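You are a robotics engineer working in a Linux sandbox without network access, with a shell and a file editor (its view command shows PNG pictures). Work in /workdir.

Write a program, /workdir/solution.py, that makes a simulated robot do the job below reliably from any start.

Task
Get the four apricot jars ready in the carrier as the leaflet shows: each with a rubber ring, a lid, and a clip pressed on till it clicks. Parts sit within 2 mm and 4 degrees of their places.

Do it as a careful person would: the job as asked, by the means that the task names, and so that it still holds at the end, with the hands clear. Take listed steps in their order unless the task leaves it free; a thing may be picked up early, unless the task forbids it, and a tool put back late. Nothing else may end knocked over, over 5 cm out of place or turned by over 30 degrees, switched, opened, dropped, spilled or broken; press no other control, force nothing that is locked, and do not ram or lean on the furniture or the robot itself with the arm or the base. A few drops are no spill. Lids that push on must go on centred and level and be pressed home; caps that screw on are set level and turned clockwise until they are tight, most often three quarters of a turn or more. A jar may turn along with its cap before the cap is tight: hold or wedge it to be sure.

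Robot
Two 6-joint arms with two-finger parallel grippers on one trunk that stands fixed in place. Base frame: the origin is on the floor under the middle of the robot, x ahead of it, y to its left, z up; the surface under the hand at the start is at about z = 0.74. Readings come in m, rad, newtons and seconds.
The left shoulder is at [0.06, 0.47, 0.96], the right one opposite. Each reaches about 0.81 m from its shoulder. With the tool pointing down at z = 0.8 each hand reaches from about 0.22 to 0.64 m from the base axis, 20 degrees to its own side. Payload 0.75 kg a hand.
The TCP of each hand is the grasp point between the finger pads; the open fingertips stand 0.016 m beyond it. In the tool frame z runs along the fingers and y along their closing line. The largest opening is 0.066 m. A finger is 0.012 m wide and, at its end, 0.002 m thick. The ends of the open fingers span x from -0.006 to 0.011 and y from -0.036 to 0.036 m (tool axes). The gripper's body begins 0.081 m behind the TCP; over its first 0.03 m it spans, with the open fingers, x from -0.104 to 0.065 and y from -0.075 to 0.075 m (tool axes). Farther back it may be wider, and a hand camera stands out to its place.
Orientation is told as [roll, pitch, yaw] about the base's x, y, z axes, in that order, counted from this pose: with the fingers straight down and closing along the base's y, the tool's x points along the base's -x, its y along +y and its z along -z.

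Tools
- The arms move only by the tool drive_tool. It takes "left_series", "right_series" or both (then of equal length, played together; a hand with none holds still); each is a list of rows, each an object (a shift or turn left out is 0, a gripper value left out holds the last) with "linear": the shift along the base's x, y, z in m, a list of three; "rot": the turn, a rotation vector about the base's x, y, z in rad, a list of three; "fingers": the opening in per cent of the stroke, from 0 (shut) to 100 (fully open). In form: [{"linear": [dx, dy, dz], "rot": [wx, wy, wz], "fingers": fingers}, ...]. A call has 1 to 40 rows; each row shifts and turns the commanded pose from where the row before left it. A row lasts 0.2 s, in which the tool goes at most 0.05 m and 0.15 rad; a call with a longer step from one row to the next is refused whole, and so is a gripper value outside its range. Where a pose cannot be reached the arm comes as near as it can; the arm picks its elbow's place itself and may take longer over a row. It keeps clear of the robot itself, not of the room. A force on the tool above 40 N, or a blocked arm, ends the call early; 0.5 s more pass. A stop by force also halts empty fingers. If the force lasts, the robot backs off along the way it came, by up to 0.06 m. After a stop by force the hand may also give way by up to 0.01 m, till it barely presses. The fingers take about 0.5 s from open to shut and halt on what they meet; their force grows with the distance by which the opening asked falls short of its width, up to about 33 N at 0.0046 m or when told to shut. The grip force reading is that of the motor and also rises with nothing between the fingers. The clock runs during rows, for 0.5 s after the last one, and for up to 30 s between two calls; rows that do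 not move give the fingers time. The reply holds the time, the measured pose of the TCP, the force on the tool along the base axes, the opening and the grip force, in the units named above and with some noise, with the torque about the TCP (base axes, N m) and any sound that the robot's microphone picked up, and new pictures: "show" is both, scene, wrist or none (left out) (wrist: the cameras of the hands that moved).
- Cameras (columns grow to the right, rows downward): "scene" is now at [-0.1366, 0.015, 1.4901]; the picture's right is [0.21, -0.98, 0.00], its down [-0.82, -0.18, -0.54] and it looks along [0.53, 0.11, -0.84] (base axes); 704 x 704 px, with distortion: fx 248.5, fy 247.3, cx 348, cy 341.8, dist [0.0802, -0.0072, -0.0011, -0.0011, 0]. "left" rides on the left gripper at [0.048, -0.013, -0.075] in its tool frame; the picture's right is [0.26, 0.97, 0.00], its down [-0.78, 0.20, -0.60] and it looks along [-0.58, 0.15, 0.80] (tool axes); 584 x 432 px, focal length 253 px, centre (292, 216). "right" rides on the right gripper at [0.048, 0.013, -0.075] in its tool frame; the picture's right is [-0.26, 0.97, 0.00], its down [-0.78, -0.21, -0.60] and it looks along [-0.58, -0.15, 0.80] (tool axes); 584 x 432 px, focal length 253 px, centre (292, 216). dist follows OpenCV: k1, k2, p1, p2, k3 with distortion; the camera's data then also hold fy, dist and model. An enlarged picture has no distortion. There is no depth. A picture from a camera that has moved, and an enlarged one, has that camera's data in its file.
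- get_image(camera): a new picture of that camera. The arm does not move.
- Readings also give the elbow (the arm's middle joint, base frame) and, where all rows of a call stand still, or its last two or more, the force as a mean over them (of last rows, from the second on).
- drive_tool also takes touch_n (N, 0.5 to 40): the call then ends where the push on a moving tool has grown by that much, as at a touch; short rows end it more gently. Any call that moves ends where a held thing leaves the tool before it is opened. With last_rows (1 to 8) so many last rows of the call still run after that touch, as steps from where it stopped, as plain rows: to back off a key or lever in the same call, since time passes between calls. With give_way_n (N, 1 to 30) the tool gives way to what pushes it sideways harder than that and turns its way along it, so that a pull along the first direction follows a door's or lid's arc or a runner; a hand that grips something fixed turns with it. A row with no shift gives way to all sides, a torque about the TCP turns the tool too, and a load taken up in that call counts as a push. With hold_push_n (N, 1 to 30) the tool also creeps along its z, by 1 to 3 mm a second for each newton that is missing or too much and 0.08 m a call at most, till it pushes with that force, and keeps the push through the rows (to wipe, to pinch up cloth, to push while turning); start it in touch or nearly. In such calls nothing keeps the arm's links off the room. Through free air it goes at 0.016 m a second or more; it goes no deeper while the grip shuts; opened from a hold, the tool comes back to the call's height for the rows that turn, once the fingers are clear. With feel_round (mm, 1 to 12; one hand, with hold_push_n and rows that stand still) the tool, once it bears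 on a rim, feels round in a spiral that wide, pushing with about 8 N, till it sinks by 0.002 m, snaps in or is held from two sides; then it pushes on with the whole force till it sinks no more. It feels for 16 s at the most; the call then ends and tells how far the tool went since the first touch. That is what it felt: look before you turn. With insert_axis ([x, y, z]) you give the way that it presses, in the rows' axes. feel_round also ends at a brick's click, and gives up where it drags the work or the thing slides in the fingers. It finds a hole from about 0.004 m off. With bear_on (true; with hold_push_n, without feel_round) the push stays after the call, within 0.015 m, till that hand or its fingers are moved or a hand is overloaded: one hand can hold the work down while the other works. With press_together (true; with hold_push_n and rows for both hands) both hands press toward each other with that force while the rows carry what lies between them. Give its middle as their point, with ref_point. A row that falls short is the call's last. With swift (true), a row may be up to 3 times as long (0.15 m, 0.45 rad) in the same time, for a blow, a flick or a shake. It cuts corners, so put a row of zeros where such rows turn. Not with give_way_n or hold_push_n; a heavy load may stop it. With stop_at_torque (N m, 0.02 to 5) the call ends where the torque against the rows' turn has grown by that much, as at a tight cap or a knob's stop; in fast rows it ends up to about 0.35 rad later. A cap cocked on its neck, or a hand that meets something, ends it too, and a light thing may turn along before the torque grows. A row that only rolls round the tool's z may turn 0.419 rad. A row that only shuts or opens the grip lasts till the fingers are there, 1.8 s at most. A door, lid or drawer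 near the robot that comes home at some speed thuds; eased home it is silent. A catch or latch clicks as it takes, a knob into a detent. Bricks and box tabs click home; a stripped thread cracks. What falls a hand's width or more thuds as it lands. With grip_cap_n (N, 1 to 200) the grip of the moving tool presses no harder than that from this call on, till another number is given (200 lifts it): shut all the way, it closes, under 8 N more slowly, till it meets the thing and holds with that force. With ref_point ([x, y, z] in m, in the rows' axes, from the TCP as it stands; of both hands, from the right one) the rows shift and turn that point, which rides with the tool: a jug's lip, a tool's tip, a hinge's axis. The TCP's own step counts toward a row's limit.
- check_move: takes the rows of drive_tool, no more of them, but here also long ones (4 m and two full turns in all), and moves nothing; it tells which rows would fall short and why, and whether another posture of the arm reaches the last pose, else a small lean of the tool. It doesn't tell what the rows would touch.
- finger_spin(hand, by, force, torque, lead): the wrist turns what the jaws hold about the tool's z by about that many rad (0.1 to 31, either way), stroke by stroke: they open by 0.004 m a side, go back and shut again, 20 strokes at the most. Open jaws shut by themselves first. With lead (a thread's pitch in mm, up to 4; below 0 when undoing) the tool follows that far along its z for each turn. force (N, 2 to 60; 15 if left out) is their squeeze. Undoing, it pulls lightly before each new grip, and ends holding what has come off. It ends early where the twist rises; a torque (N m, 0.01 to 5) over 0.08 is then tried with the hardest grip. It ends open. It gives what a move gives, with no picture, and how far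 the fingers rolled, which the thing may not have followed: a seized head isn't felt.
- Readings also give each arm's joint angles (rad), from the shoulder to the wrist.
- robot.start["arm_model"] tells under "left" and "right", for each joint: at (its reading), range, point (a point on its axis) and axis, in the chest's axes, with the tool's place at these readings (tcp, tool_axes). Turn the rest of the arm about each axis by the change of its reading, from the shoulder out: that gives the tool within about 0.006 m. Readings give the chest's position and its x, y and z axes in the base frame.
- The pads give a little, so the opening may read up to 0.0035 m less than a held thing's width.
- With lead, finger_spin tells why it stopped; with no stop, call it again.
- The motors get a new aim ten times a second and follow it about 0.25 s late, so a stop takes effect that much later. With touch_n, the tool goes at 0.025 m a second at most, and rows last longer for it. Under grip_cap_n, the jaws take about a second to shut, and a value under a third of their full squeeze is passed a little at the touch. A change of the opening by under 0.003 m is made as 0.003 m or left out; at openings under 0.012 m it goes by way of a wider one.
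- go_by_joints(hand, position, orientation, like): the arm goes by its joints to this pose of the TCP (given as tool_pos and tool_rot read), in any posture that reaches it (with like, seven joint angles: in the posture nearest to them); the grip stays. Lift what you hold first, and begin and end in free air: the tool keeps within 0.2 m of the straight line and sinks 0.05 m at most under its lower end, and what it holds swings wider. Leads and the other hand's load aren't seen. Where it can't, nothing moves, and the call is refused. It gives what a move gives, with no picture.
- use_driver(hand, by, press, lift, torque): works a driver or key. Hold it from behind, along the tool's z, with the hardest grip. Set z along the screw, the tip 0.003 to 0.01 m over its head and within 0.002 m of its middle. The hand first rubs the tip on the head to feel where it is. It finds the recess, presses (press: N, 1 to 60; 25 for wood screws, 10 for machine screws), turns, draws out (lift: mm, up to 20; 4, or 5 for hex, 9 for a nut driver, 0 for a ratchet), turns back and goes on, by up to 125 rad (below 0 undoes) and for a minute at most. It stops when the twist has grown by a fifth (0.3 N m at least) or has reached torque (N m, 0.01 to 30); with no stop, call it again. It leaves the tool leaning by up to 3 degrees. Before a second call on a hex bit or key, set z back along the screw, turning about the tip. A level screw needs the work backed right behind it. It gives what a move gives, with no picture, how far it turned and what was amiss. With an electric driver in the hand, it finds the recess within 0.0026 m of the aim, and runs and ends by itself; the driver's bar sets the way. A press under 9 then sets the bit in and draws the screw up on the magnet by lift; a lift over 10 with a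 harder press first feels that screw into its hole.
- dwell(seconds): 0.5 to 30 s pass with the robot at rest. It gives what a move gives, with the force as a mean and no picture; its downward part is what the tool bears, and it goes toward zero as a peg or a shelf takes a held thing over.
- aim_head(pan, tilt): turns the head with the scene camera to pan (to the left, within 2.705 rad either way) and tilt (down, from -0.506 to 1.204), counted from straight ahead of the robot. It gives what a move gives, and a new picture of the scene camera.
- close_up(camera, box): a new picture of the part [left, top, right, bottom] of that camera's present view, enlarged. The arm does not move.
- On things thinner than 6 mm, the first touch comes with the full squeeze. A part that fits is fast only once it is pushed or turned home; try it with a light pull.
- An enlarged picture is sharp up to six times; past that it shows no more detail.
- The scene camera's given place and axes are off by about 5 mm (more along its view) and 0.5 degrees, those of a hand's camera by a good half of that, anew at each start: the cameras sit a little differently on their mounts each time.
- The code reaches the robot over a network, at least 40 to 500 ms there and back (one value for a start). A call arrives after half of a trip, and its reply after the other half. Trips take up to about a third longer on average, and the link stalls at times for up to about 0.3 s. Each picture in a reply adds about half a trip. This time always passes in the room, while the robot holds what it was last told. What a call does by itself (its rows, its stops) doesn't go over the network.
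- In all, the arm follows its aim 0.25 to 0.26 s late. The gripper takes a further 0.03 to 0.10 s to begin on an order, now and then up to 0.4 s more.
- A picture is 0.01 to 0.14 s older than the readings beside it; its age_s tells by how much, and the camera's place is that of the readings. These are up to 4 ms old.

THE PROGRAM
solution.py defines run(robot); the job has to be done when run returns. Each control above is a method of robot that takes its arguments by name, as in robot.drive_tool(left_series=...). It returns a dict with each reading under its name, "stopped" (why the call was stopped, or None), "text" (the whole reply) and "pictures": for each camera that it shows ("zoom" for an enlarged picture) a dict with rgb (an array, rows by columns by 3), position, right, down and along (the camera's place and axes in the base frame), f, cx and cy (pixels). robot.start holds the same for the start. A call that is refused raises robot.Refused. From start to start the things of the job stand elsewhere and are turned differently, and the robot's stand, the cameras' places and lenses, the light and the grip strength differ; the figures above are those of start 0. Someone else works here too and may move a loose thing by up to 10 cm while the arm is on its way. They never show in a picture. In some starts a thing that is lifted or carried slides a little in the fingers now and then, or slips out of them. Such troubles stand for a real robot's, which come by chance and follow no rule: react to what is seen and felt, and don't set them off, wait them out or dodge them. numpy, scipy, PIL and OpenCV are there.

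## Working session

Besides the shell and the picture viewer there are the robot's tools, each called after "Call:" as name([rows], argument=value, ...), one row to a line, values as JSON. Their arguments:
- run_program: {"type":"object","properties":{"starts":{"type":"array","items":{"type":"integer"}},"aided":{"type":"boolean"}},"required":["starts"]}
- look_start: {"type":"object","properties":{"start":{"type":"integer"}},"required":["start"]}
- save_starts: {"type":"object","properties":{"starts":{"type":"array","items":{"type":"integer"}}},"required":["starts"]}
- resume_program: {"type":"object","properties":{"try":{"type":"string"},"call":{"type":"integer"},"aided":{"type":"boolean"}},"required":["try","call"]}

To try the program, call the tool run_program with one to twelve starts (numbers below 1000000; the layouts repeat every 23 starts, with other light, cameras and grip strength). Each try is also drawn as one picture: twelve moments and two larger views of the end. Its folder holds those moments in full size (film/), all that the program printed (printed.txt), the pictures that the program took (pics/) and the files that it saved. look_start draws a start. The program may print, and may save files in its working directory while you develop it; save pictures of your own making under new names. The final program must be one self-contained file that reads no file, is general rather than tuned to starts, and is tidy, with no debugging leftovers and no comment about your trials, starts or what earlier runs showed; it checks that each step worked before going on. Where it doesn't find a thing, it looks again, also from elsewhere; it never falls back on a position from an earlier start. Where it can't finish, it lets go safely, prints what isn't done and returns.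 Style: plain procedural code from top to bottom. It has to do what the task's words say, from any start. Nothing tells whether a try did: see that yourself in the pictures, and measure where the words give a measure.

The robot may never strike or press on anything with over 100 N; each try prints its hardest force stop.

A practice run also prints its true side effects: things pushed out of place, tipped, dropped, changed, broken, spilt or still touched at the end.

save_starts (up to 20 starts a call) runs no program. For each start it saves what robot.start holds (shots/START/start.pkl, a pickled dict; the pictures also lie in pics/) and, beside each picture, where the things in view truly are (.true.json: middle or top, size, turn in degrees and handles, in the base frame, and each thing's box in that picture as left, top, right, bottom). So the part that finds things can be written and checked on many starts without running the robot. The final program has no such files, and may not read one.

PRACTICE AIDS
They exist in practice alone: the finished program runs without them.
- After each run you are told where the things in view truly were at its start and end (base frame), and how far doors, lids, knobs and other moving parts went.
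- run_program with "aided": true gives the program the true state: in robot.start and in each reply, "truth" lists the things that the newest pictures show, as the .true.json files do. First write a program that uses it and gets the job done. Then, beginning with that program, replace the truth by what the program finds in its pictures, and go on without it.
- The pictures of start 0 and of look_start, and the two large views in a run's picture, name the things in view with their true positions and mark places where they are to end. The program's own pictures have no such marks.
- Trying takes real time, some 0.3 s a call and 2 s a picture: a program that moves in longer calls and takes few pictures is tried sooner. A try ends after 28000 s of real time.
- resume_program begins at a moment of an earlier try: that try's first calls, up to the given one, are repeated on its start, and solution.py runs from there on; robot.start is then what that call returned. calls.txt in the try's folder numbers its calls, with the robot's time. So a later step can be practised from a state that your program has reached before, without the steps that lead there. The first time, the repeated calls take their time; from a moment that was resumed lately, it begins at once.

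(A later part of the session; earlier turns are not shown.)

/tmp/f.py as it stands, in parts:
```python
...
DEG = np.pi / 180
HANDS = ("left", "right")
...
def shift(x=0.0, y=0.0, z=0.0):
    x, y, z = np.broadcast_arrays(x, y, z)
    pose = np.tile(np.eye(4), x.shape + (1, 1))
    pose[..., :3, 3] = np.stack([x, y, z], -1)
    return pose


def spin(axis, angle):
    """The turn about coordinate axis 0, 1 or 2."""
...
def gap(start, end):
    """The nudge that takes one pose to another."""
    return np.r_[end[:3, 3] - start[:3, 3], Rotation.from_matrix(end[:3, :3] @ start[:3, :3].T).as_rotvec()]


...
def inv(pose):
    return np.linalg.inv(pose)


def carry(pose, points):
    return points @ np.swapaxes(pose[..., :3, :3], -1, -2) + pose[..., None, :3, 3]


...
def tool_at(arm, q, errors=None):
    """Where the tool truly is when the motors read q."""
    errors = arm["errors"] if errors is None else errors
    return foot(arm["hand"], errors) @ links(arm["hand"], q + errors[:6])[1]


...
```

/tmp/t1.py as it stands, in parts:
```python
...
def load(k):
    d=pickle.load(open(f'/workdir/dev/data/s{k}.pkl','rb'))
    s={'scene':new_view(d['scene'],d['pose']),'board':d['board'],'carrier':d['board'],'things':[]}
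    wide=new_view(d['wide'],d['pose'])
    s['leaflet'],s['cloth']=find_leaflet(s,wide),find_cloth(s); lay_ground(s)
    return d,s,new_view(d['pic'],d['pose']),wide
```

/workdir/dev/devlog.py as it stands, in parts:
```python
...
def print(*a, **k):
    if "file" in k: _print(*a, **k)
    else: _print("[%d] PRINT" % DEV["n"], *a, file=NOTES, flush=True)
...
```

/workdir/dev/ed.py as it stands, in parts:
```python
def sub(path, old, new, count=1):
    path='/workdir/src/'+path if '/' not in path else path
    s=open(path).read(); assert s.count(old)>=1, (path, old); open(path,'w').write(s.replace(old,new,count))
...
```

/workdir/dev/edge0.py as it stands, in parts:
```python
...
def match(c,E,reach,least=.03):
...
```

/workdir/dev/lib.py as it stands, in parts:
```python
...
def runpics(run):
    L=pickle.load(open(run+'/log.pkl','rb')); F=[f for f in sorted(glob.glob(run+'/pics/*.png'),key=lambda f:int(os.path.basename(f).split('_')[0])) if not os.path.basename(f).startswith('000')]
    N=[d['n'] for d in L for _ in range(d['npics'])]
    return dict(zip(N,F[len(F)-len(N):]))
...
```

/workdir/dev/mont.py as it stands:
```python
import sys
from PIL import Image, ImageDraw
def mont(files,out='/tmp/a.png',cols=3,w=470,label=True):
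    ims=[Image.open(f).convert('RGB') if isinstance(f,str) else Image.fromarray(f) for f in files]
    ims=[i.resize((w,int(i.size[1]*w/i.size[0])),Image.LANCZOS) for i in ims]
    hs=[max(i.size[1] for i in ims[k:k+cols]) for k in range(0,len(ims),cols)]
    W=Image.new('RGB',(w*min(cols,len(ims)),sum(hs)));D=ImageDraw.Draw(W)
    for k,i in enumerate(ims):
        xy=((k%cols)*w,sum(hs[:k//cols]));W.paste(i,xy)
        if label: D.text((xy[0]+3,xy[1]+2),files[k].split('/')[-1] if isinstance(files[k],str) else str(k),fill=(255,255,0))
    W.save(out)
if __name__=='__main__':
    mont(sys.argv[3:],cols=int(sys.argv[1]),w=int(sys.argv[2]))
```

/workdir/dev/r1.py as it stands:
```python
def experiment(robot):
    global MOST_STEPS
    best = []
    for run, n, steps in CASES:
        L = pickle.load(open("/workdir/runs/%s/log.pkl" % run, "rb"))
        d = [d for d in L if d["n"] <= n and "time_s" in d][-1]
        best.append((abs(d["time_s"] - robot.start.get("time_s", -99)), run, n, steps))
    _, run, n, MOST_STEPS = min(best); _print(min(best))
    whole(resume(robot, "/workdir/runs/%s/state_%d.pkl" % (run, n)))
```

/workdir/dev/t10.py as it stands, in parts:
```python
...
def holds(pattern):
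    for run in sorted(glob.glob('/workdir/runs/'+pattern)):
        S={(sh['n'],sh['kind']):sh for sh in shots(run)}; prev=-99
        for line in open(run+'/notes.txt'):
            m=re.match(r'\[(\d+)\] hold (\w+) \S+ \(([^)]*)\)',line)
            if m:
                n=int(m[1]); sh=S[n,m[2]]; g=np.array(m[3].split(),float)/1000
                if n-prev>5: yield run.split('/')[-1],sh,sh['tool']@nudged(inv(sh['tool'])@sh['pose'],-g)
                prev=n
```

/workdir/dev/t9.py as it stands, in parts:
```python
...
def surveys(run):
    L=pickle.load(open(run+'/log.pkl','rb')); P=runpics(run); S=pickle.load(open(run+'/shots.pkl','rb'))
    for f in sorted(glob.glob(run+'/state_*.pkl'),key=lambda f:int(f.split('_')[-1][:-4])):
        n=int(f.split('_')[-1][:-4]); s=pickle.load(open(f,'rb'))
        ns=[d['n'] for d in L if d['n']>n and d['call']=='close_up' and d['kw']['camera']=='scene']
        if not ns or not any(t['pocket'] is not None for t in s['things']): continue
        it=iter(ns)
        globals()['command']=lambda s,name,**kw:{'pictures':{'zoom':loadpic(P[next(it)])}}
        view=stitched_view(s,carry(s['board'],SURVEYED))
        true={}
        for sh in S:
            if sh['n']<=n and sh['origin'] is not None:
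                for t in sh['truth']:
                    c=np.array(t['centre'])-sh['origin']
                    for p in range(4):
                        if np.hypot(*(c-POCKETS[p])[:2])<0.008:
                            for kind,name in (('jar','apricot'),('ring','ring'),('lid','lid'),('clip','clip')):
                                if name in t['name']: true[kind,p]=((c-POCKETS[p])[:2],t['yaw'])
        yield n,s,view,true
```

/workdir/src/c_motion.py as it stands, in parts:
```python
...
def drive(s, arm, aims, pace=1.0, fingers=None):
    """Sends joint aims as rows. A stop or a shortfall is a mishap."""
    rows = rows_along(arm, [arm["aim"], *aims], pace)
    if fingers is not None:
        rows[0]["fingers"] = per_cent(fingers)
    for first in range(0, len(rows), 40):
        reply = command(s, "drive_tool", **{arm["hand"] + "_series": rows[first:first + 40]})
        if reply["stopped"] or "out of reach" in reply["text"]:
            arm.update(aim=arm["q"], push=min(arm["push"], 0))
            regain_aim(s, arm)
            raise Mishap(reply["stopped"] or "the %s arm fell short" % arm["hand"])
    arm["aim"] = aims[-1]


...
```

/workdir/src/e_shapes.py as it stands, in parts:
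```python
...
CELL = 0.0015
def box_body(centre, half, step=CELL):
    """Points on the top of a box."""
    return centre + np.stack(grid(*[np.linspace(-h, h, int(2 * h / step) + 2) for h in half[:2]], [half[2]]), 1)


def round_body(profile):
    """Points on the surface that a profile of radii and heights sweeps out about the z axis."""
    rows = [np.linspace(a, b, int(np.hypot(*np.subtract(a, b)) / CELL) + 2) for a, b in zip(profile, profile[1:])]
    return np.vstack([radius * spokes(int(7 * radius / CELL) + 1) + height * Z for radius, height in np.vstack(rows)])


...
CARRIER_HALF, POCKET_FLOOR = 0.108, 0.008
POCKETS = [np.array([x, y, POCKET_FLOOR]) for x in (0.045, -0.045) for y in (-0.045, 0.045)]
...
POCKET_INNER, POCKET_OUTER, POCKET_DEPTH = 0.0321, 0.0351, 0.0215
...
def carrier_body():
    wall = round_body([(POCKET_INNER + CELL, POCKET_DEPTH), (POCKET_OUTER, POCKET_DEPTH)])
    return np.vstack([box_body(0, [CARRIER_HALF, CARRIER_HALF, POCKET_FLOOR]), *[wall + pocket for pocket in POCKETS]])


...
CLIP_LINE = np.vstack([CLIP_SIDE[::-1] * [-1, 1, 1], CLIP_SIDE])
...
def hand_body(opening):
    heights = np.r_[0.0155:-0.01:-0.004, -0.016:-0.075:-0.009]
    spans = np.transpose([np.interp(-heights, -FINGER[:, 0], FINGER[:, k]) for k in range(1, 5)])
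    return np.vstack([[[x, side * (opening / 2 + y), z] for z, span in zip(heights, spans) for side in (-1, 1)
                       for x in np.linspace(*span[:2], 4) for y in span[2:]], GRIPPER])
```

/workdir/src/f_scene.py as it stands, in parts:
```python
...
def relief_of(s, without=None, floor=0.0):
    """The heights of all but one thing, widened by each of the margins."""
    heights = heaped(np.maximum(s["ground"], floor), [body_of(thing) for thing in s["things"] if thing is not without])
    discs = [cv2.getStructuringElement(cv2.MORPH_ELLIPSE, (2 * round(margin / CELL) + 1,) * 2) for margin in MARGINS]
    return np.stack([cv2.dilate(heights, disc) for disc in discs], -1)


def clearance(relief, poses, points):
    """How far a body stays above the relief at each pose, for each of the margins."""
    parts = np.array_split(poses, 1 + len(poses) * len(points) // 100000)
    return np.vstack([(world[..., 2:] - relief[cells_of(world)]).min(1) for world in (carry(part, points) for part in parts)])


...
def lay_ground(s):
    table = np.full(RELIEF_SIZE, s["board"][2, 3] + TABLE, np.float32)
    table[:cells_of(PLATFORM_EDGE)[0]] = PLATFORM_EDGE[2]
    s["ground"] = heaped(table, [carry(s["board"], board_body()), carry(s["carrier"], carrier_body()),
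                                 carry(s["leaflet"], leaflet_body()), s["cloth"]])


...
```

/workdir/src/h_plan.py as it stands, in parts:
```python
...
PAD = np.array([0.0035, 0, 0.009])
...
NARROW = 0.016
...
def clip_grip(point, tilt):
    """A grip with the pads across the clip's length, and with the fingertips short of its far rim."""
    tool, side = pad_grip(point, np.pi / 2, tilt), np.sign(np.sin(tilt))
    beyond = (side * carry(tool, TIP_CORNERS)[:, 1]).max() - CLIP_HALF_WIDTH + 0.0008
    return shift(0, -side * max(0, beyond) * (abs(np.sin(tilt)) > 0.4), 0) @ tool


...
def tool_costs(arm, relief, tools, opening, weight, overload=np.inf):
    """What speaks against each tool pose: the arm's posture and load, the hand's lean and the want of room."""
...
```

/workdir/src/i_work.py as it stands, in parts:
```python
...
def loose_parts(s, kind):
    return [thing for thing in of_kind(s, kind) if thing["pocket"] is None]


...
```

View /tmp/a.png

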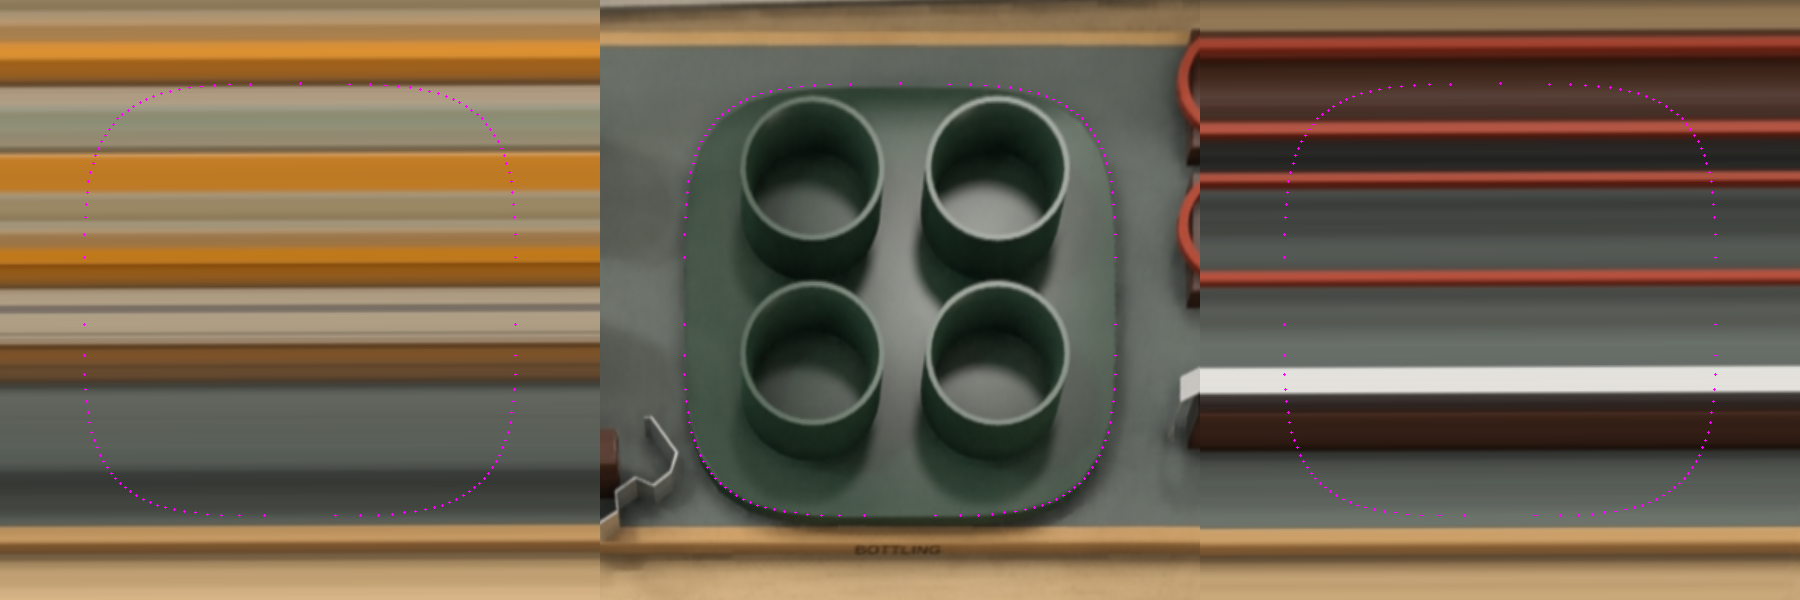

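```bash
cd /workdir; ls runs/039_start66/state_7*; cat > /tmp/c.py <<'E'
exec(open('/workdir/dev/ed.py').read())
sub('e_shapes.py','''    wall = round_body([(POCKET_INNER + CELL, POCKET_DEPTH), (POCKET_OUTER, POCKET_DEPTH)])
    return np.vstack([box_body(0, [CARRIER_HALF, CARRIER_HALF, POCKET_FLOOR]), *[wall + pocket for pocket in POCKETS]])''','''    wall = round_body([(POCKET_INNER + CELL, POCKET_DEPTH), (POCKET_OUTER, POCKET_DEPTH)])
    plate = box_body(0, [CARRIER_HALF, CARRIER_HALF, POCKET_FLOOR])
    return np.vstack([plate[np.linalg.norm(plate[:, :2], 4, axis=1) < CARRIER_HALF], *[wall + pocket for pocket in POCKETS]])''')
E
cat dev/ed.py; python3 /tmp/c.py; cat > /tmp/c.py <<'E'
exec(open('/workdir/dev/lib.py').read())
s=pickle.load(open('/workdir/runs/039_start66/state_768.pkl' if os.path.exists('/workdir/runs/039_start66/state_768.pkl') else sorted(glob.glob('/workdir/runs/039_start66/state_7*'))[-1],'rb')); lay_ground(s)
th=loose_parts(s,'clip')[0]; relief=relief_of(s,th)
print(np.round(inv(s['board'])@th['pose'],3))
for x in (-0.03,0.03):
  for side in (-1,1):
    for up in (0,0.003,0.006):
      row=[]
      for tilt in (35,45,60,75,90,105,120,135,145):
        g=shift(0,side*up*-1,0)@clip_grip([x,0,-0.010],side*tilt*DEG)
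        tools=np.array([th['pose']@g, th['pose']@g@spin(2,np.pi)])[:1]
        c=[tool_costs(s[h],relief,tools,NARROW,0).min() for h in HANDS]
        cl=clearance(relief,tools,hand_body(NARROW))[0]
        row.append('%5.1f/%5.1f(%3.0f,z%.1f)'%(*c,cl[0]*1000,tools[0,2,2]))
      print(x,side,up,' '.join(row))
E
python3 /tmp/c.py
```

```text
runs/039_start66/state_708.pkl
runs/039_start66/state_739.pkl
runs/039_start66/state_75.pkl
runs/039_start66/state_757.pkl
runs/039_start66/state_765.pkl
runs/039_start66/state_772.pkl
runs/039_start66/state_779.pkl
runs/039_start66/state_786.pkl
runs/039_start66/state_793.pkl
def sub(path, old, new, count=1):
    path='/workdir/src/'+path if '/' not in path else path
    s=open(path).read(); assert s.count(old)>=1, (path, old); open(path,'w').write(s.replace(old,new,count))
def between(path, a, b, new):
    path='/workdir/src/'+path if '/' not in path else path
    s=open(path).read(); i=s.index(a); j=s.index(b,i) if b else len(s); open(path,'w').write(s[:i]+new+s[j:])
[[ 0.581 -0.003 -0.814 -0.095]
 [-0.814  0.005 -0.581  0.137]
 [ 0.005  1.     0.     0.005]
 [ 0.     0.     0.     1.   ]]
-0.03 -1 0   inf/  inf(-21,z-0.6)   inf/  inf(-18,z-0.7)   inf/  inf(-20,z-0.9)   inf/  inf(-21,z-1.0)   inf/  inf(-23,z-1.0)   inf/  inf(-20,z-1.0)   inf/  inf(-21,z-0.9)   inf/  inf(-19,z-0.7)   inf/  inf(-22,z-0.6)
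-0.03 -1 0.003   inf/  inf(-18,z-0.6)   inf/  inf(-15,z-0.7)   inf/  inf(-17,z-0.9)   inf/  inf(-18,z-1.0)   inf/  inf(-20,z-1.0)   inf/  inf(-17,z-1.0)   inf/  inf(-18,z-0.9)   inf/  inf(-16,z-0.7)   inf/  inf(-19,z-0.6)
-0.03 -1 0.006   inf/  inf(-15,z-0.6)   inf/  inf(-12,z-0.7)   inf/  inf(-14,z-0.9)   inf/  inf(-15,z-1.0)   inf/  inf(-17,z-1.0)   inf/  inf(-14,z-1.0)   inf/  inf(-15,z-0.9)   inf/  inf(-13,z-0.7)   inf/  inf(-16,z-0.6)
-0.03 1 0   inf/  inf(-145,z0.6)   inf/  inf(-170,z0.7)   inf/  inf(-212,z0.9)   inf/  inf(-238,z1.0)   inf/  inf(-268,z1.0)   inf/  inf(-265,z1.0)   inf/  inf(-228,z0.9)   inf/  inf(-193,z0.7)   inf/  inf(-183,z0.6)
-0.03 1 0.003   inf/  inf(-148,z0.6)   inf/  inf(-173,z0.7)   inf/  inf(-215,z0.9)   inf/  inf(-241,z1.0)   inf/  inf(-271,z1.0)   inf/  inf(-268,z1.0)   inf/  inf(-231,z0.9)   inf/  inf(-196,z0.7)   inf/  inf(-186,z0.6)
-0.03 1 0.006   inf/  inf(-151,z0.6)   inf/  inf(-176,z0.7)   inf/  inf(-218,z0.9)   inf/  inf(-244,z1.0)   inf/  inf(-274,z1.0)   inf/  inf(-271,z1.0)   inf/  inf(-234,z0.9)   inf/  inf(-199,z0.7)   inf/  inf(-189,z0.6)
0.03 -1 0   inf/  inf(-34,z-0.6)   inf/  inf(-35,z-0.7)   inf/  inf(-38,z-0.9)   inf/  inf(-32,z-1.0)   inf/  inf(-25,z-1.0)   inf/  inf(-22,z-1.0)   inf/  inf( -0,z-0.9)   inf/  inf( -0,z-0.7)   inf/  inf(-22,z-0.6)
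0.03 -1 0.003   inf/  inf(-31,z-0.6)   inf/  inf(-32,z-0.7)   inf/  inf(-35,z-0.9)   inf/  inf(-29,z-1.0)   inf/  inf(-22,z-1.0)   inf/  inf(-19,z-1.0)   inf/  inf(  3,z-0.9)   inf/  inf(  3,z-0.7)   inf/  inf(-19,z-0.6)
0.03 -1 0.006   inf/  inf(-28,z-0.6)   inf/  inf(-29,z-0.7)   inf/  inf(-32,z-0.9)   inf/  inf(-26,z-1.0)   inf/  inf(-19,z-1.0)   inf/  inf(-16,z-1.0)   inf/  inf(  6,z-0.9)   inf/  inf(  6,z-0.7)   inf/  inf(-16,z-0.6)
0.03 1 0   inf/  inf(-145,z0.6)   inf/  inf(-180,z0.7)   inf/  inf(-217,z0.9)   inf/  inf(-254,z1.0)   inf/  inf(-278,z1.0)   inf/  inf(-249,z1.0)   inf/  inf(-224,z0.9)   inf/  inf(-193,z0.7)   inf/  inf(-166,z0.6)
0.03 1 0.003   inf/  inf(-148,z0.6)   inf/  inf(-183,z0.7)   inf/  inf(-220,z0.9)   inf/  inf(-257,z1.0)   inf/  inf(-281,z1.0)   inf/  inf(-252,z1.0)   inf/  inf(-227,z0.9)   inf/  inf(-196,z0.7)   inf/  inf(-169,z0.6)
0.03 1 0.006   inf/  inf(-151,z0.6)   inf/  inf(-186,z0.7)   inf/  inf(-223,z0.9)   inf/  inf(-260,z1.0)   inf/  inf(-284,z1.0)   inf/  inf(-255,z1.0)   inf/  inf(-230,z0.9)   inf/  inf(-199,z0.7)   inf/  inf(-172,z0.6)
```

```bash
cd /workdir; cat > /tmp/c.py <<'E'
exec(open('/workdir/dev/lib.py').read())
s=pickle.load(open('/workdir/runs/039_start66/state_793.pkl','rb')); lay_ground(s)
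th=loose_parts(s,'clip')[0]; relief=relief_of(s,th)
for op in (0.016,0.012):
  for k,(a,b) in enumerate(zip(CLIP_LINE,CLIP_LINE[1:])):
    if np.linalg.norm(b-a)<0.009: continue
    for up in (0,0.005):
      row=[]
      for tilt in (45,60,75,90,105,120,135):
        g=shift(*(a+b)/2)@spin(1,np.arctan2((b-a)[0],(b-a)[2]))@shift(0,up,0)@clip_grip([0,0,0],-tilt*DEG)
        tools=np.array([th['pose']@g, th['pose']@g@shift(*PAD)@spin(2,np.pi)@shift(*-PAD)])
        c=min(tool_costs(s[h],relief,tools,op,0).min() for h in HANDS)
        cl=clearance(relief,tools,hand_body(op))[:,0]
        row.append('%4.1f(%3.0f %3.0f)'%(c,*cl*1000))
      print(op,k,up,' '.join(row))
E
python3 /tmp/c.py
```

```text
0.016 1 0  inf(-18 -18)  inf(-18 -20)  inf(-21 -21)  inf(-23 -23)  inf(-20 -20)  inf(-21 -17)  inf(-19 -19)
0.016 1 0.005  inf(-13 -13)  inf(-13 -15)  inf(-16 -16)  inf(-18 -18)  inf(-15 -15)  inf(-16 -12)  inf(-14 -14)
0.016 2 0  inf(-43 -58)  4.7( -1 -17)  3.1( -1  -0)  3.1( -1  -1)  3.1( -1  -1)  3.2( -1  -1)  inf(-21 -10)
0.016 2 0.005  inf(-38 -53)  2.1(  4 -12)  0.6(  4   5)  0.6(  4   4)  0.6(  4   4)  3.2(  4   4)  inf(-16  -5)
0.016 3 0  inf(-91 -107)  inf(-64 -72)  inf( -8 -39)  inf( -7 -11)  3.1( -1  -1)  inf( -1  -1)  inf( -1  -1)
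0.016 3 0.005  inf(-86 -102)  inf(-59 -67)  inf( -3 -34)  inf( -2  -6)  3.1(  4   4)  inf(  4   4)  inf(  4   4)
0.016 4 0  inf(-52 -49)  inf(-44 -48)  inf(-32 -34)  3.1( -1 -11)  3.1( -1  -1)  3.2( -1  -1)  3.4( -1  -1)
0.016 4 0.005  inf(-47 -44)  inf(-39 -43)  inf(-27 -29)  3.1(  4  -6)  3.1(  4   4)  3.2(  4   4)  3.4(  4   4)
0.016 5 0  inf(-96 -94)  inf(-72 -60)  inf(-51 -39)  inf(-23 -23)  inf(-23 -23)  inf(-23 -24)  inf(-23 -24)
0.016 5 0.005  inf(-91 -89)  inf(-67 -55)  inf(-46 -34)  inf(-18 -18)  inf(-18 -18)  inf(-18 -19)  inf(-18 -19)
0.016 6 0  inf(-60 -66)  inf(-44 -48)  inf(-32 -34)  3.1( -1 -25)  3.1( -2  -1)  inf( -9  -4)  inf(-14 -10)
0.016 6 0.005  inf(-55 -61)  inf(-39 -43)  inf(-27 -29)  3.1(  4 -20)  3.1(  3   4)  3.2( -4   1)  inf( -9  -5)
0.016 7 0  inf(-96 -80)  inf(-72 -52)  inf(-51 -29)  inf(-34 -11)  3.1( -6  -1)  inf(-12  -7)  inf(-15 -11)
0.016 7 0.005  inf(-91 -75)  inf(-67 -47)  inf(-46 -24)  inf(-29  -6)  3.1( -1   4)  inf( -7  -2)  inf(-10  -6)
0.016 8 0  inf(-76 -116)  inf(-65 -81)  inf(-49 -60)  inf(-34 -12)  inf(-12  -2)  3.2( -0  -1)  3.5( -0  -1)
0.016 8 0.005  inf(-71 -111)  inf(-60 -76)  inf(-44 -55)  inf(-29  -7)  0.6( -7   4)  0.7(  5   4)  1.0(  5   4)
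0.016 9 0  inf( -0  -0)  inf( -0  -0)  inf(-22 -22)  inf(-25 -25)  inf(-34 -32)  inf(-36 -38)  inf(-33 -35)
0.016 9 0.005  inf(  5   5)  inf(  5   5)  inf(-17 -17)  inf(-20 -20)  inf(-29 -27)  inf(-31 -33)  inf(-28 -30)
0.012 1 0  inf(-16 -16)  inf(-18 -18)  inf(-21 -21)  inf(-19 -19)  inf(-16 -16)  inf(-18 -17)  inf(-19 -19)
0.012 1 0.005  inf(-11 -11)  inf(-13 -13)  inf(-16 -16)  inf(-14 -14)  inf(-11 -11)  inf(-13 -12)  inf(-14 -14)
0.012 2 0  inf(-43 -58)  2.2( -1 -17)  0.6( -1  -0)  0.6( -1  -1)  0.6( -1  -1)  3.2( -1  -1)  inf(-21 -10)
0.012 2 0.005  inf(-38 -53)  2.1(  4 -12)  0.6(  4   5)  0.6(  4   4)  0.6(  4   4)  0.7(  4   4)  inf(-16  -5)
0.012 3 0  inf(-91 -107)  inf(-64 -72)  inf( -5 -39)  inf( -3 -11)  0.8( -1  -1)  inf( -1  -1)  inf( -1  -1)
0.012 3 0.005  inf(-86 -102)  inf(-59 -67)  inf(  0 -34)  inf(  2  -6)  0.8(  4   4)  inf(  4   4)  inf(  4   4)
0.012 4 0  inf(-52 -49)  inf(-44 -48)  inf(-32 -34)  3.1( -1 -11)  3.1( -1  -1)  3.2( -1  -1)  3.4( -1  -1)
0.012 4 0.005  inf(-47 -44)  inf(-39 -43)  inf(-27 -29)  3.1(  4  -6)  3.1(  4   4)  3.2(  4   4)  3.4(  4   4)
0.012 5 0  inf(-96 -94)  inf(-72 -60)  inf(-51 -39)  inf(-23 -23)  inf(-23 -23)  inf(-23 -24)  inf(-23 -24)
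0.012 5 0.005  inf(-91 -89)  inf(-67 -55)  inf(-46 -34)  inf(-18 -18)  inf(-18 -18)  inf(-18 -19)  inf(-18 -19)
0.012 6 0  inf(-60 -66)  inf(-44 -48)  inf(-32 -34)  3.1( -1 -25)  3.1( -9  -1)  inf(-15 -11)  inf(-15 -14)
0.012 6 0.005  inf(-55 -61)  inf(-39 -43)  inf(-27 -29)  3.1(  4 -20)  3.1( -4   4)  inf(-10  -6)  inf(-10  -9)
0.012 7 0  inf(-96 -80)  inf(-72 -53)  inf(-51 -29)  inf(-34 -11)  3.1( -6  -1)  inf( -9  -7)  inf(-13 -11)
0.012 7 0.005  inf(-91 -75)  inf(-67 -48)  inf(-46 -24)  inf(-29  -6)  0.6( -1   4)  inf( -4  -2)  inf( -8  -6)
0.012 8 0  inf(-76 -116)  inf(-62 -81)  inf(-49 -52)  inf(-34 -12)  3.1(-12  -1)  3.2( -0  -1)  1.0( -0  -1)
0.012 8 0.005  inf(-71 -111)  inf(-57 -76)  inf(-44 -47)  inf(-29  -7)  0.6( -7   4)  0.7(  5   4)  1.0(  5   4)
0.012 9 0  inf( -0  -0)  inf( -0  -0)  inf(-22 -22)  inf(-25 -25)  inf(-34 -32)  inf(-36 -38)  inf(-33 -35)
0.012 9 0.005  inf(  5   5)  inf(  5   5)  inf(-17 -17)  inf(-20 -20)  inf(-29 -27)  inf(-31 -33)  inf(-28 -30)
```

```bash
cd /workdir; cat > dev/rec.py <<'E'
exec(open('/workdir/dev/lib.py').read())
import re
rows=[]
for run in sorted(glob.glob('/workdir/runs/%s*'%sys.argv[1])):
    L={d['n']:d for d in pickle.load(open(run+'/log.pkl','rb'))}
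    st=sorted(int(f.split('_')[-1][:-4]) for f in glob.glob(run+'/state_*.pkl'))
    for line in open(run+'/notes.txt'):
        m=re.match(r'\[(\d+)\] recentre (\w+) (\d) \((.*?)\) twist (\S+) (\w+) tilt (\d+)',line)
        if not m: continue
        n,kind,p,h=int(m[1]),m[2],int(m[3]),m[6]
        nx=[k for k in st if k>n]
        if len(nx)<2: continue
        s=pickle.load(open(run+'/state_%d.pkl'%nx[0],'rb')); s2=pickle.load(open(run+'/state_%d.pkl'%nx[1],'rb')); arm=s[h]
        note2=[l for l in open(run+'/notes.txt') if re.match(r'\[(\d+)\] SEAT %s %d'%(kind,p),l) and n<int(l[1:l.index(']')])<=nx[0]+6]
        if not note2: continue
        v=[np.array(x.split(),float) for x in re.findall(r'\((.*?)\)',note2[0])]
        if kind=='lid' and float(note2[0].split()[4])<0.8: continue
        after=v[1] if kind!='lid' else v[0]+v[1]
        true=v[-1][:2]
        k=n+1
        while not (L[k]['call']=='drive_tool' and any('fingers' in r for r in L[k]['kw'][h+'_series'])): k+=1
        T=lambda j:tool_at(arm,L[j]['q'][h])
        P=lambda j:carry(T(j),PAD)[0]*1000
        want=np.array(m[4].split(),float)[:2]
        c=T(n)[:2,1]
        rows.append(dict(run=run[-2:],n=n,kind=kind,p=p,h=h,tilt=int(m[7]),c=c,want=want,shut=(P(n)-P(n-1))[:2],landed=(P(k-2)-P(n))[:2]-want,relax=(P(k-1)-P(k-2))[:2],opened=(P(k)-P(k-1))[:2],after=after,true=true,rot=gap(T(n),T(k-1))[3:]*1000,dz=(P(k-2)-P(n))[2],tries=k-n-2))
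for h in HANDS:
    R=[r for r in rows if r['h']==h]; print(h,len(R))
    for key in ('shut','landed','relax','opened','after','true','rot'):
        A=np.array([r[key] for r in R]); print('  %-7s mean'%key,np.round(A.mean(0),2),'sd',np.round(A.std(0),2))
    A=np.array([[r['after']@r['c'],r['after']@[-r['c'][1],r['c'][0]]] for r in R]); print('  rms along/across',np.sqrt((A**2).mean(0)), 'dz',np.mean([r['dz'] for r in R]),'tries',np.mean([r['tries'] for r in R]))
    X_=np.array([np.r_[r['landed'],r['relax'],r['opened'],r['rot'][1]*-0.08,r['rot'][0]*0.08,1] for r in R]); Y_=np.array([r['after'] for r in R])
    B=np.linalg.lstsq(X_,Y_,rcond=None)[0]; print(np.round(B.T,2),'res',(Y_-X_@B).std(0))
pickle.dump(rows,open('/tmp/rows.pkl','wb'))
for r in rows: print(r['run'],r['n'],r['kind'],r['p'],r['h'][0],r['tilt'],*[k[:4]+str(np.round(r[k],1)) for k in ('c','want','landed','relax','opened','rot','after','true')])
E
python3 dev/rec.py 039 | cut -c1-200 | head -100
```

```text
left 44
  shut    mean [0.44 0.24] sd [0.85 0.73]
  landed  mean [ 0.01 -0.02] sd [0.3  0.24]
  relax   mean [-0.09  0.1 ] sd [0.34 0.31]
  opened  mean [-0.13 -0.1 ] sd [0.37 0.42]
  after   mean [-0.59  0.08] sd [0.65 0.79]
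  true    mean [-0.34  0.18] sd [0.67 0.78]
  rot     mean [ 0.28 -0.22 -1.96] sd [2.83 2.72 6.6 ]
  rms along/across [0.8702 0.802 ] dz 0.9216420446780944 tries 4.545454545454546
[[ 0.86 -0.34  0.59 -0.1   0.25 -0.14  1.02 -0.04 -0.54]
 [ 0.04 -0.03 -0.03  0.75 -0.19  0.01  0.47  1.09 -0.06]] res [0.5283 0.665 ]
right 20
  shut    mean [ 0.17 -0.14] sd [0.46 0.55]
  landed  mean [-0.01 -0.11] sd [0.26 0.22]
  relax   mean [-0.19 -0.1 ] sd [0.4  0.34]
  opened  mean [0.17 0.25] sd [0.38 0.39]
  after   mean [-0.33 -0.32] sd [0.82 0.85]
  true    mean [-0.25 -0.05] sd [0.7  0.59]
  rot     mean [-0.56  1.03  1.21] sd [2.63 2.26 4.91]
  rms along/across [0.7759 0.996 ] dz 0.7856143221541287 tries 3.8
[[ 0.49  0.96  0.9  -0.66 -0.47  1.27  1.34  0.37 -0.23]
 [-0.99  1.88 -0.73  0.63 -0.29  1.19 -1.05  3.21 -0.4 ]] res [0.3312 0.4531]
47 567 lid 2 r 15 c[ 1. -0.] want[ 1.2 -1. ] land[-0.1 -0.3] rela[ 0.4 -0.3] open[0.9 1.1] rot[-2.7 -3.2 -0.3] afte[ 0.7 -1.9] true[-0. -1.]
47 584 lid 1 l 48 c[0.9 0.5] want[0.9 0.9] land[0.3 0. ] rela[-0.4  0.4] open[-0.1 -0.2] rot[ 1.5 -2.8 -7.2] afte[0.1 0.3] true[-0.  0.]
47 602 lid 2 r 15 c[ 0.3 -1. ] want[-0.2  0.9] land[0.1 0. ] rela[ 0.  -0.3] open[0.1 0.1] rot[ 0.7 -1.1 -1.4] afte[ 0.2 -0.7] true[-0. -0.]
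47 811 clip 2 r 15 c[-0.7  0.7] want[1.1 0.8] land[0.1 0.4] rela[0.2 0.5] open[0.1 0.2] rot[ 0.9  1.5 20.5] afte[0.3 1. ] true[-0.  1.]
48 441 ring 0 l 43 c[0.9 0.5] want[ 0.8 -0.7] land[ 0.3 -0.1] rela[-0.5  0.2] open[-0. -0.] rot[ 3.7 -1.1 -4.5] afte[-1.   0.7] true[-0.  1.]
48 759 lid 0 l 43 c[0.9 0.5] want[ 1.1 -0.6] land[-0.1 -0. ] rela[ 0. -0.] open[-0.2  0.3] rot[-5.5 -0.5  5.5] afte[-0.   0.6] true[-0. -1.]
48 967 jar 3 l 15 c[ 1. -0.] want[1.5 0.6] land[-0.5 -0.3] rela[0.3 0.2] open[-0.5  0.7] rot[ 1.7  0.3 -2.8] afte[-0.4  0.8] true[-0.  1.]
50 457 lid 1 l 48 c[0.5 0.9] want[1.2 0.2] land[-0.5 -0. ] rela[-0.1  0. ] open[ 0.3 -0.5] rot[-2.6  0.7  1.4] afte[-0.8  0.1] true[-1.  0.]
50 503 lid 2 r 12 c[-0.9  0.5] want[-0.4  0.4] land[ 0.3 -0.2] rela[-0.5 -0.4] open[-0.1  0.4] rot[-3.7  2.4  1.8] afte[-0.3 -1.4] true[-0. -1.]
50 518 lid 2 r 22 c[0.3 1. ] want[0.3 1. ] land[-0.2 -0.3] rela[-0.4  0. ] open[ 0.4 -0.2] rot[ 1.4  2.3 -1.6] afte[-1.4 -0.8] true[-1. -0.]
50 536 lid 2 l 48 c[0.9 0.5] want[1.6 0.9] land[-0. -0.] rela[-0.1  0. ] open[-0.8 -1. ] rot[ 3.  -2.9  2.1] afte[0.2 1.2] true[-0.  1.]
54 240 jar 1 l 30 c[-0.3 -1. ] want[ 1.5 -0.7] land[-0.2 -0.2] rela[-0.  -0.4] open[-0.   0.3] rot[-3.1  5.4  2.1] afte[-0.7 -0.2] true[-0.  0.]
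54 292 ring 0 r 43 c[-0.5  0.9] want[ 1.3 -0.5] land[-0.5  0.1] rela[-0.3  0.2] open[-0.2  0.2] rot[-0.9  3.   2.6] afte[-1.1  0.4] true[-1.  0.]
54 540 lid 3 l 30 c[ 0.9 -0.5] want[ 0.5 -1.4] land[ 0.5 -0.1] rela[-0.1  0.8] open[-0.1 -0.4] rot[ 4.  -1.  -4.3] afte[0.5 1.1] true[1. 1.]
54 651 clip 1 l 38 c[ 0. -1.] want[ 1.1 -0.2] land[-0.3 -0.5] rela[-0.4  0.2] open[-0.2 -0.2] rot[-6.5  3.4  3.6] afte[-1.4 -0.1] true[-1.  0.]
54 751 clip 2 r 30 c[-0.7  0.7] want[-1.1 -1. ] land[-0.3 -0. ] rela[-0.2 -0.1] open[ 0.1 -0. ] rot[0.1 3.4 1.1] afte[-0.9  0. ] true[-1.  0.]
54 777 clip 1 l 45 c[-1.  -0.3] want[1.4 0. ] land[0.2 0.2] rela[-0.   0.2] open[ 0.1 -1.1] rot[ 6.  -2.2  1.3] afte[0.8 0.6] true[1. 1.]
55 291 jar 0 l 38 c[ 0. -1.] want[ 1.7 -0.3] land[-0.1 -0.3] rela[-0.3 -0.2] open[-1.  -0.4] rot[-1.1  3.4  1.5] afte[-1.5 -0.9] true[-1. -1.]
55 635 lid 1 l 28 c[-1. -0.] want[ 1.7 -0.2] land[-0.5 -0. ] rela[ 0.5 -0.1] open[-0.2 -0.1] rot[ 3.2 -6.5 -6.4] afte[-0.3  1. ] true[-0.  1.]
55 749 lid 3 l 0 c[0.3 1. ] want[0.4 0.3] land[-0.5 -0.4] rela[-0.2  0.1] open[-0.3  0.5] rot[-5.1 -7.5 -0.2] afte[-1.3 -1.9] true[-1. -1.]
55 773 lid 3 l 0 c[0.5 0.9] want[0.2 0.4] land[ 0.1 -0.3] rela[ 0.1 -0.1] open[ 0.2 -0.1] rot[1.3 2.8 0.7] afte[-1.1 -0.7] true[-1.  0.]
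55 834 clip 0 l 38 c[-1. -0.] want[1.2 0.1] land[-0.4 -0.1] rela[ 0.8 -0.8] open[-0.1 -0. ] rot[  0.3  -4.7 -24.4] afte[-0.1 -0.4] true[-0.  0.]
55 892 clip 1 l 15 c[0.9 0.5] want[ 1.1 -0.8] land[ 0.2 -0. ] rela[-0.3  0.3] open[-0.5 -0.3] rot[ 1.9  2.5 -6.6] afte[-1.  -0.2] true[-1.  0.]
55 913 lid 3 l 0 c[1. 0.] want[0.7 0. ] land[0.6 0.3] rela[0.1 0.1] open[-0.  -0.1] rot[ 2.6  0.7 -1.1] afte[-1.2 -0.4] true[-0.  0.]
55 969 clip 2 l 15 c[ 1.  -0.3] want[1.4 0. ] land[-0.  -0.2] rela[-0.2  0.7] open[ 0.1 -0.8] rot[  2.   -1.4 -15.5] afte[-0.2  1. ] true[-0.  1.]
55 1071 clip 3 l 0 c[-1. -0.] want[0.2 1.1] land[-0.4  0.3] rela[-0.5  0.3] open[-0.6  0.3] rot[  1.5  -0.8 -15.3] afte[-1.4  0.4] true[-1.  1.]
56 239 jar 1 l 30 c[0.9 0.5] want[ 0.9 -0.9] land[ 0.1 -0.4] rela[ 0.3 -0.3] open[-1.   0.4] rot[-6.4 -3.   6.1] afte[ 0.1 -0.7] true[ 1. -1.]
56 489 ring 2 l 37 c[0.9 0.5] want[0.8 0.2] land[ 0.6 -0.3] rela[-0.5 -0.4] open[0.6 0.7] rot[-2.3  0.5  4. ] afte[-0.  -0.8] true[-0. -1.]
56 627 lid 1 l 30 c[0.9 0.5] want[-0.4  0.8] land[-0.  -0.1] rela[-0.6  0.2] open[ 0.3 -0.7] rot[ 3.5  0.  -0.8] afte[-1.   0.6] true[-0.  1.]
56 683 lid 2 r 28 c[ 0. -1.] want[-0.   0.5] land[0.4 0.3] rela[-0.4  0.2] open[-0.  -0.1] rot[ 0.6 -1.1  2.7] afte[ 0.1 -0.2] true[-0.  0.]
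56 809 clip 1 l 30 c[-0.3 -1. ] want[ 1.5 -1.4] land[-0.3  0.3] rela[ 0.4 -0.3] open[-0.  -0.1] rot[ -0.6   1.1 -16.7] afte[-0.4 -0.1] true[-0.  0.]
57 176 jar 1 l 30 c[0.7 0.7] want[ 1.4 -0.6] land[ 0.1 -0.4] rela[-1.   0.5] open[ 0.7 -0.9] rot[ 2.   4.  -5.3] afte[-1.1  1.1] true[-1.  1.]
57 364 ring 2 r 22 c[-0.9  0.5] want[ 1.4 -1. ] land[-0.1 -0.1] rela[ 0. -0.] open[0.2 0.1] rot[ 1.8 -0.9 -0.3] afte[ 0.2 -0.1] true[1. 0.]
57 521 lid 2 r 28 c[ 0.3 -1. ] want[-0.  -0.5] land[ 0.1 -0.1] rela[-0.5  0.1] open[ 0.4 -0.2] rot[ 4.5  0.7 -2.1] afte[-1.5  1.6] true[-1.  1.]
57 543 lid 2 r 22 c[-0.7  0.7] want[ 0.3 -0.3] land[-0.4  0.1] rela[-0.1 -0.2] open[0.2 0.2] rot[-1.8  0.1  2.6] afte[-0.1  0.6] true[-0.  1.]
58 118 jar 0 l 45 c[-0.9 -0.5] want[-1.4 -1. ] land[0.1 0.6] rela[0.1 0.3] open[-0.2 -0.5] rot[1.6 2.4 2.4] afte[-0.9  0.3] true[-0.  1.]
58 176 jar 1 l 30 c[-1.  -0.3] want[-0.6  0.1] land[-0.2  0.2] rela[-0.1 -0.2] open[-0.7 -0.2] rot[ 1.1  0.5 -2. ] afte[-1.1  0.8] true[-1.  1.]
58 271 jar 2 l 30 c[-1. -0.] want[-0.7  0.7] land[ 0.3 -0.1] rela[-0.4  0.2] open[-0.4  0. ] rot[ 1.4 -5.2 -5. ] afte[-0.3  0.7] true[-0.  1.]
58 292 jar 3 l 0 c[-1. -0.] want[0.6 1. ] land[0.3 0.1] rela[0.2 0.3] open[0.3 0.2] rot[-0.3  0.   1.4] afte[-0.4  0.9] true[-0.  1.]
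58 608 lid 2 l 28 c[-1. -0.] want[ 0.1 -0.7] land[0.1 0. ] rela[ 0.1 -0.3] open[ 0. -0.] rot[-1.8  0.6  6.1] afte[-1.3 -0.9] true[-1. -1.]
58 631 lid 2 l 22 c[0.9 0.5] want[0.4 0.2] land[0.1 0.4] rela[ 0.3 -0.1] open[-0.4  0.3] rot[-0.2 -1.  -0.3] afte[-0.9  0.9] true[-1.  0.]
58 717 lid 1 l 43 c[0.9 0.5] want[ 1.2 -0.6] land[-0.2 -0.1] rela[-0.3  0.1] open[-0.1 -0.1] rot[ 4.2  2.8 -5.3] afte[-1.6 -1. ] true[-1.  0.]
58 739 lid 1 l 28 c[-0.9 -0.5] want[0.3 0.1] land[-0.   0.2] rela[0.2 0.7] open[-0.  -0.3] rot[ 0.4 -1.2 -1.4] afte[-1.4 -0.1] true[-1.  0.]
58 794 clip 1 l 30 c[1.  0.3] want[0.5 0.9] land[ 0.3 -0.2] rela[-0.5  0.4] open[ 0.2 -0.5] rot[ 0.5  0.1 -1.3] afte[-0.7  0.5] true[-1.  1.]
59 183 jar 1 l 38 c[-0.3 -1. ] want[ 0.5 -1.3] land[0.2 0.3] rela[-0.1  0.1] open[ 0.3 -0.2] rot[-4.4  0.5  9.7] afte[ 0.1 -1. ] true[ 1. -1.]
59 355 ring 0 r 48 c[-0.7  0.7] want[1.6 0.5] land[-0.2 -0.1] rela[-0.6  0.3] open[-0.2  0.4] rot[-2.3  1.7  2.6] afte[-1.  0.] true[-0.  0.]
59 441 jar 3 l 15 c[-1. -0.] want[ 0.7 -0.2] land[-0.3  0.1] rela[ 0.1 -0.2] open[0.1 0.3] rot[-0.3 -1.2  0.9] afte[-0.5 -0.9] true[-0. -1.]
59 541 ring 3 l 15 c[-1.  -0.3] want[-2.2  1. ] land[-0.2  0.1] rela[0.4 0.5] open[-0.4 -0.5] rot[ 2.9 -0.2 -1.4] afte[-1.3 -1. ] true[-1. -1.]
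59 616 lid 1 l 37 c[0.9 0.5] want[-0.6  1. ] land[ 0.  -0.3] rela[0.2 0.4] open[-0.4  0.3] rot[ 0.4 -3.7 -3.8] afte[0.9 1.5] true[-0.  1.]
59 632 lid 1 l 30 c[0.5 0.9] want[-0.4 -0.6] land[-0.1  0. ] rela[-0.3  0.2] open[0.2 0. ] rot[ 2.2  4.5 -0.7] afte[-0.6 -0.6] true[-1.  0.]
59 680 lid 2 r 37 c[-1. -0.] want[0.9 0.1] land[ 0.3 -0.5] rela[0.1 0.1] open[0.7 0.7] rot[2.2 0.8 3.3] afte[ 0.2 -0.5] true[-0.  0.]
59 838 clip 1 l 38 c[-0. -1.] want[1.3 0.4] land[0.2 0.1] rela[-0.3 -0.3] open[ 0. -0.] rot[-2.4  1.8  8.2] afte[ 0.1 -1.1] true[-0. -1.]
59 932 clip 2 r 30 c[ 0.9 -0.5] want[1.1 1.1] land[-0.3 -0.3] rela[1.  0.1] open[-0.6  0.4] rot[ 2.6 -1.3 -1.9] afte[1.5 0.3] true[1. 0.]
59 950 clip 1 l 45 c[-1.  -0.3] want[-0.6  1.3] land[ 0.3 -0.1] rela[-0.2  0.1] open[-0.2 -0.1] rot[  0.6  -0.6 -10.1] afte[-1.   0.3] true[-1.  0.]
59 969 clip 2 r 30 c[-0.9  0.5] want[-1.2 -0.6] land[-0.1 -0.2] rela[-0.1 -0. ] open[0.1 0.1] rot[-2.4  2.9 -4.8] afte[-1.2 -0.5] true[-1.  0.]
63 429 ring 3 l 12 c[0.9 0.5] want[0.7 0.8] land[0.2 0.1] rela[-0.4  0.3] open[-0.3  0.3] rot[ 0.7 -0.7 -2.8] afte[-0.8  0.8] true[-1.  1.]
63 485 lid 0 r 43 c[-0.5  0.9] want[1.2 0.7] land[ 0.4 -0. ] rela[-0.4 -0.5] open[ 0.3 -0. ] rot[ 0.8  4.2 -3. ] afte[-1.4 -0.8] true[-1.  0.]
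63 505 lid 0 r 48 c[-0.9  0.5] want[ 0.4 -0.2] land[ 0.2 -0.4] rela[-0.2  0.2] open[-0.1  0.6] rot[-1.5 -2.8  2.3] afte[-0.  -0.2] true[-0.  0.]
63 557 lid 1 l 30 c[0.7 0.7] want[0.5 0. ] land[-0.4  0.1] rela[ 0.3 -0.1] open[-0.3  0.3] rot[-1.1 -1.1 -2.5] afte[-1.1 -0.2] true[-1.  0.]
63 759 lid 2 r 28 c[ 1. -0.] want[ 0.5 -0. ] land[ 0.1 -0.3] rela[-0.4 -0.9] open[ 0.2 -0. ] rot[-2.6  2.5  0.5] afte[-0.7 -1.8] true[-1. -1.]
65 474 ring 3 l 37 c[ 0.9 -0.5] want[ 1.3 -1.5] land[0.3 0.1] rela[0. 0.] open[ 0.2 -0.1] rot[ 0.3 -0.3  3.5] afte[ 0.6 -0.4] true[1. 0.]
65 807 clip 2 l 0 c[-0. -1.] want[ 0.6 -0.6] land[-0.2  0.1] rela[-0.3  0.3] open[-0.3  0.3] rot[1.7 1.9 0.9] afte[-0.7  0.7] true[-1.  1.]
66 672 clip 0 r 30 c[-0. -1.] want[1.2 0.5] land[0.3 0. ] rela[-0.5 -0.7] open[1.  1.2] rot[-7.7  5.5 -0.2] afte[ 0.7 -0.5] true[1. 0.]
66 751 clip 2 r 15 c[-1. -0.] want[-0.2 -1.4] land[-0.3 -0.4] rela[-0.9 -0.4] open[-0.1 -0.1] rot[-1.1 -0.1 -0.3] afte[-0.9 -0.9] true[-1. -1.]
```

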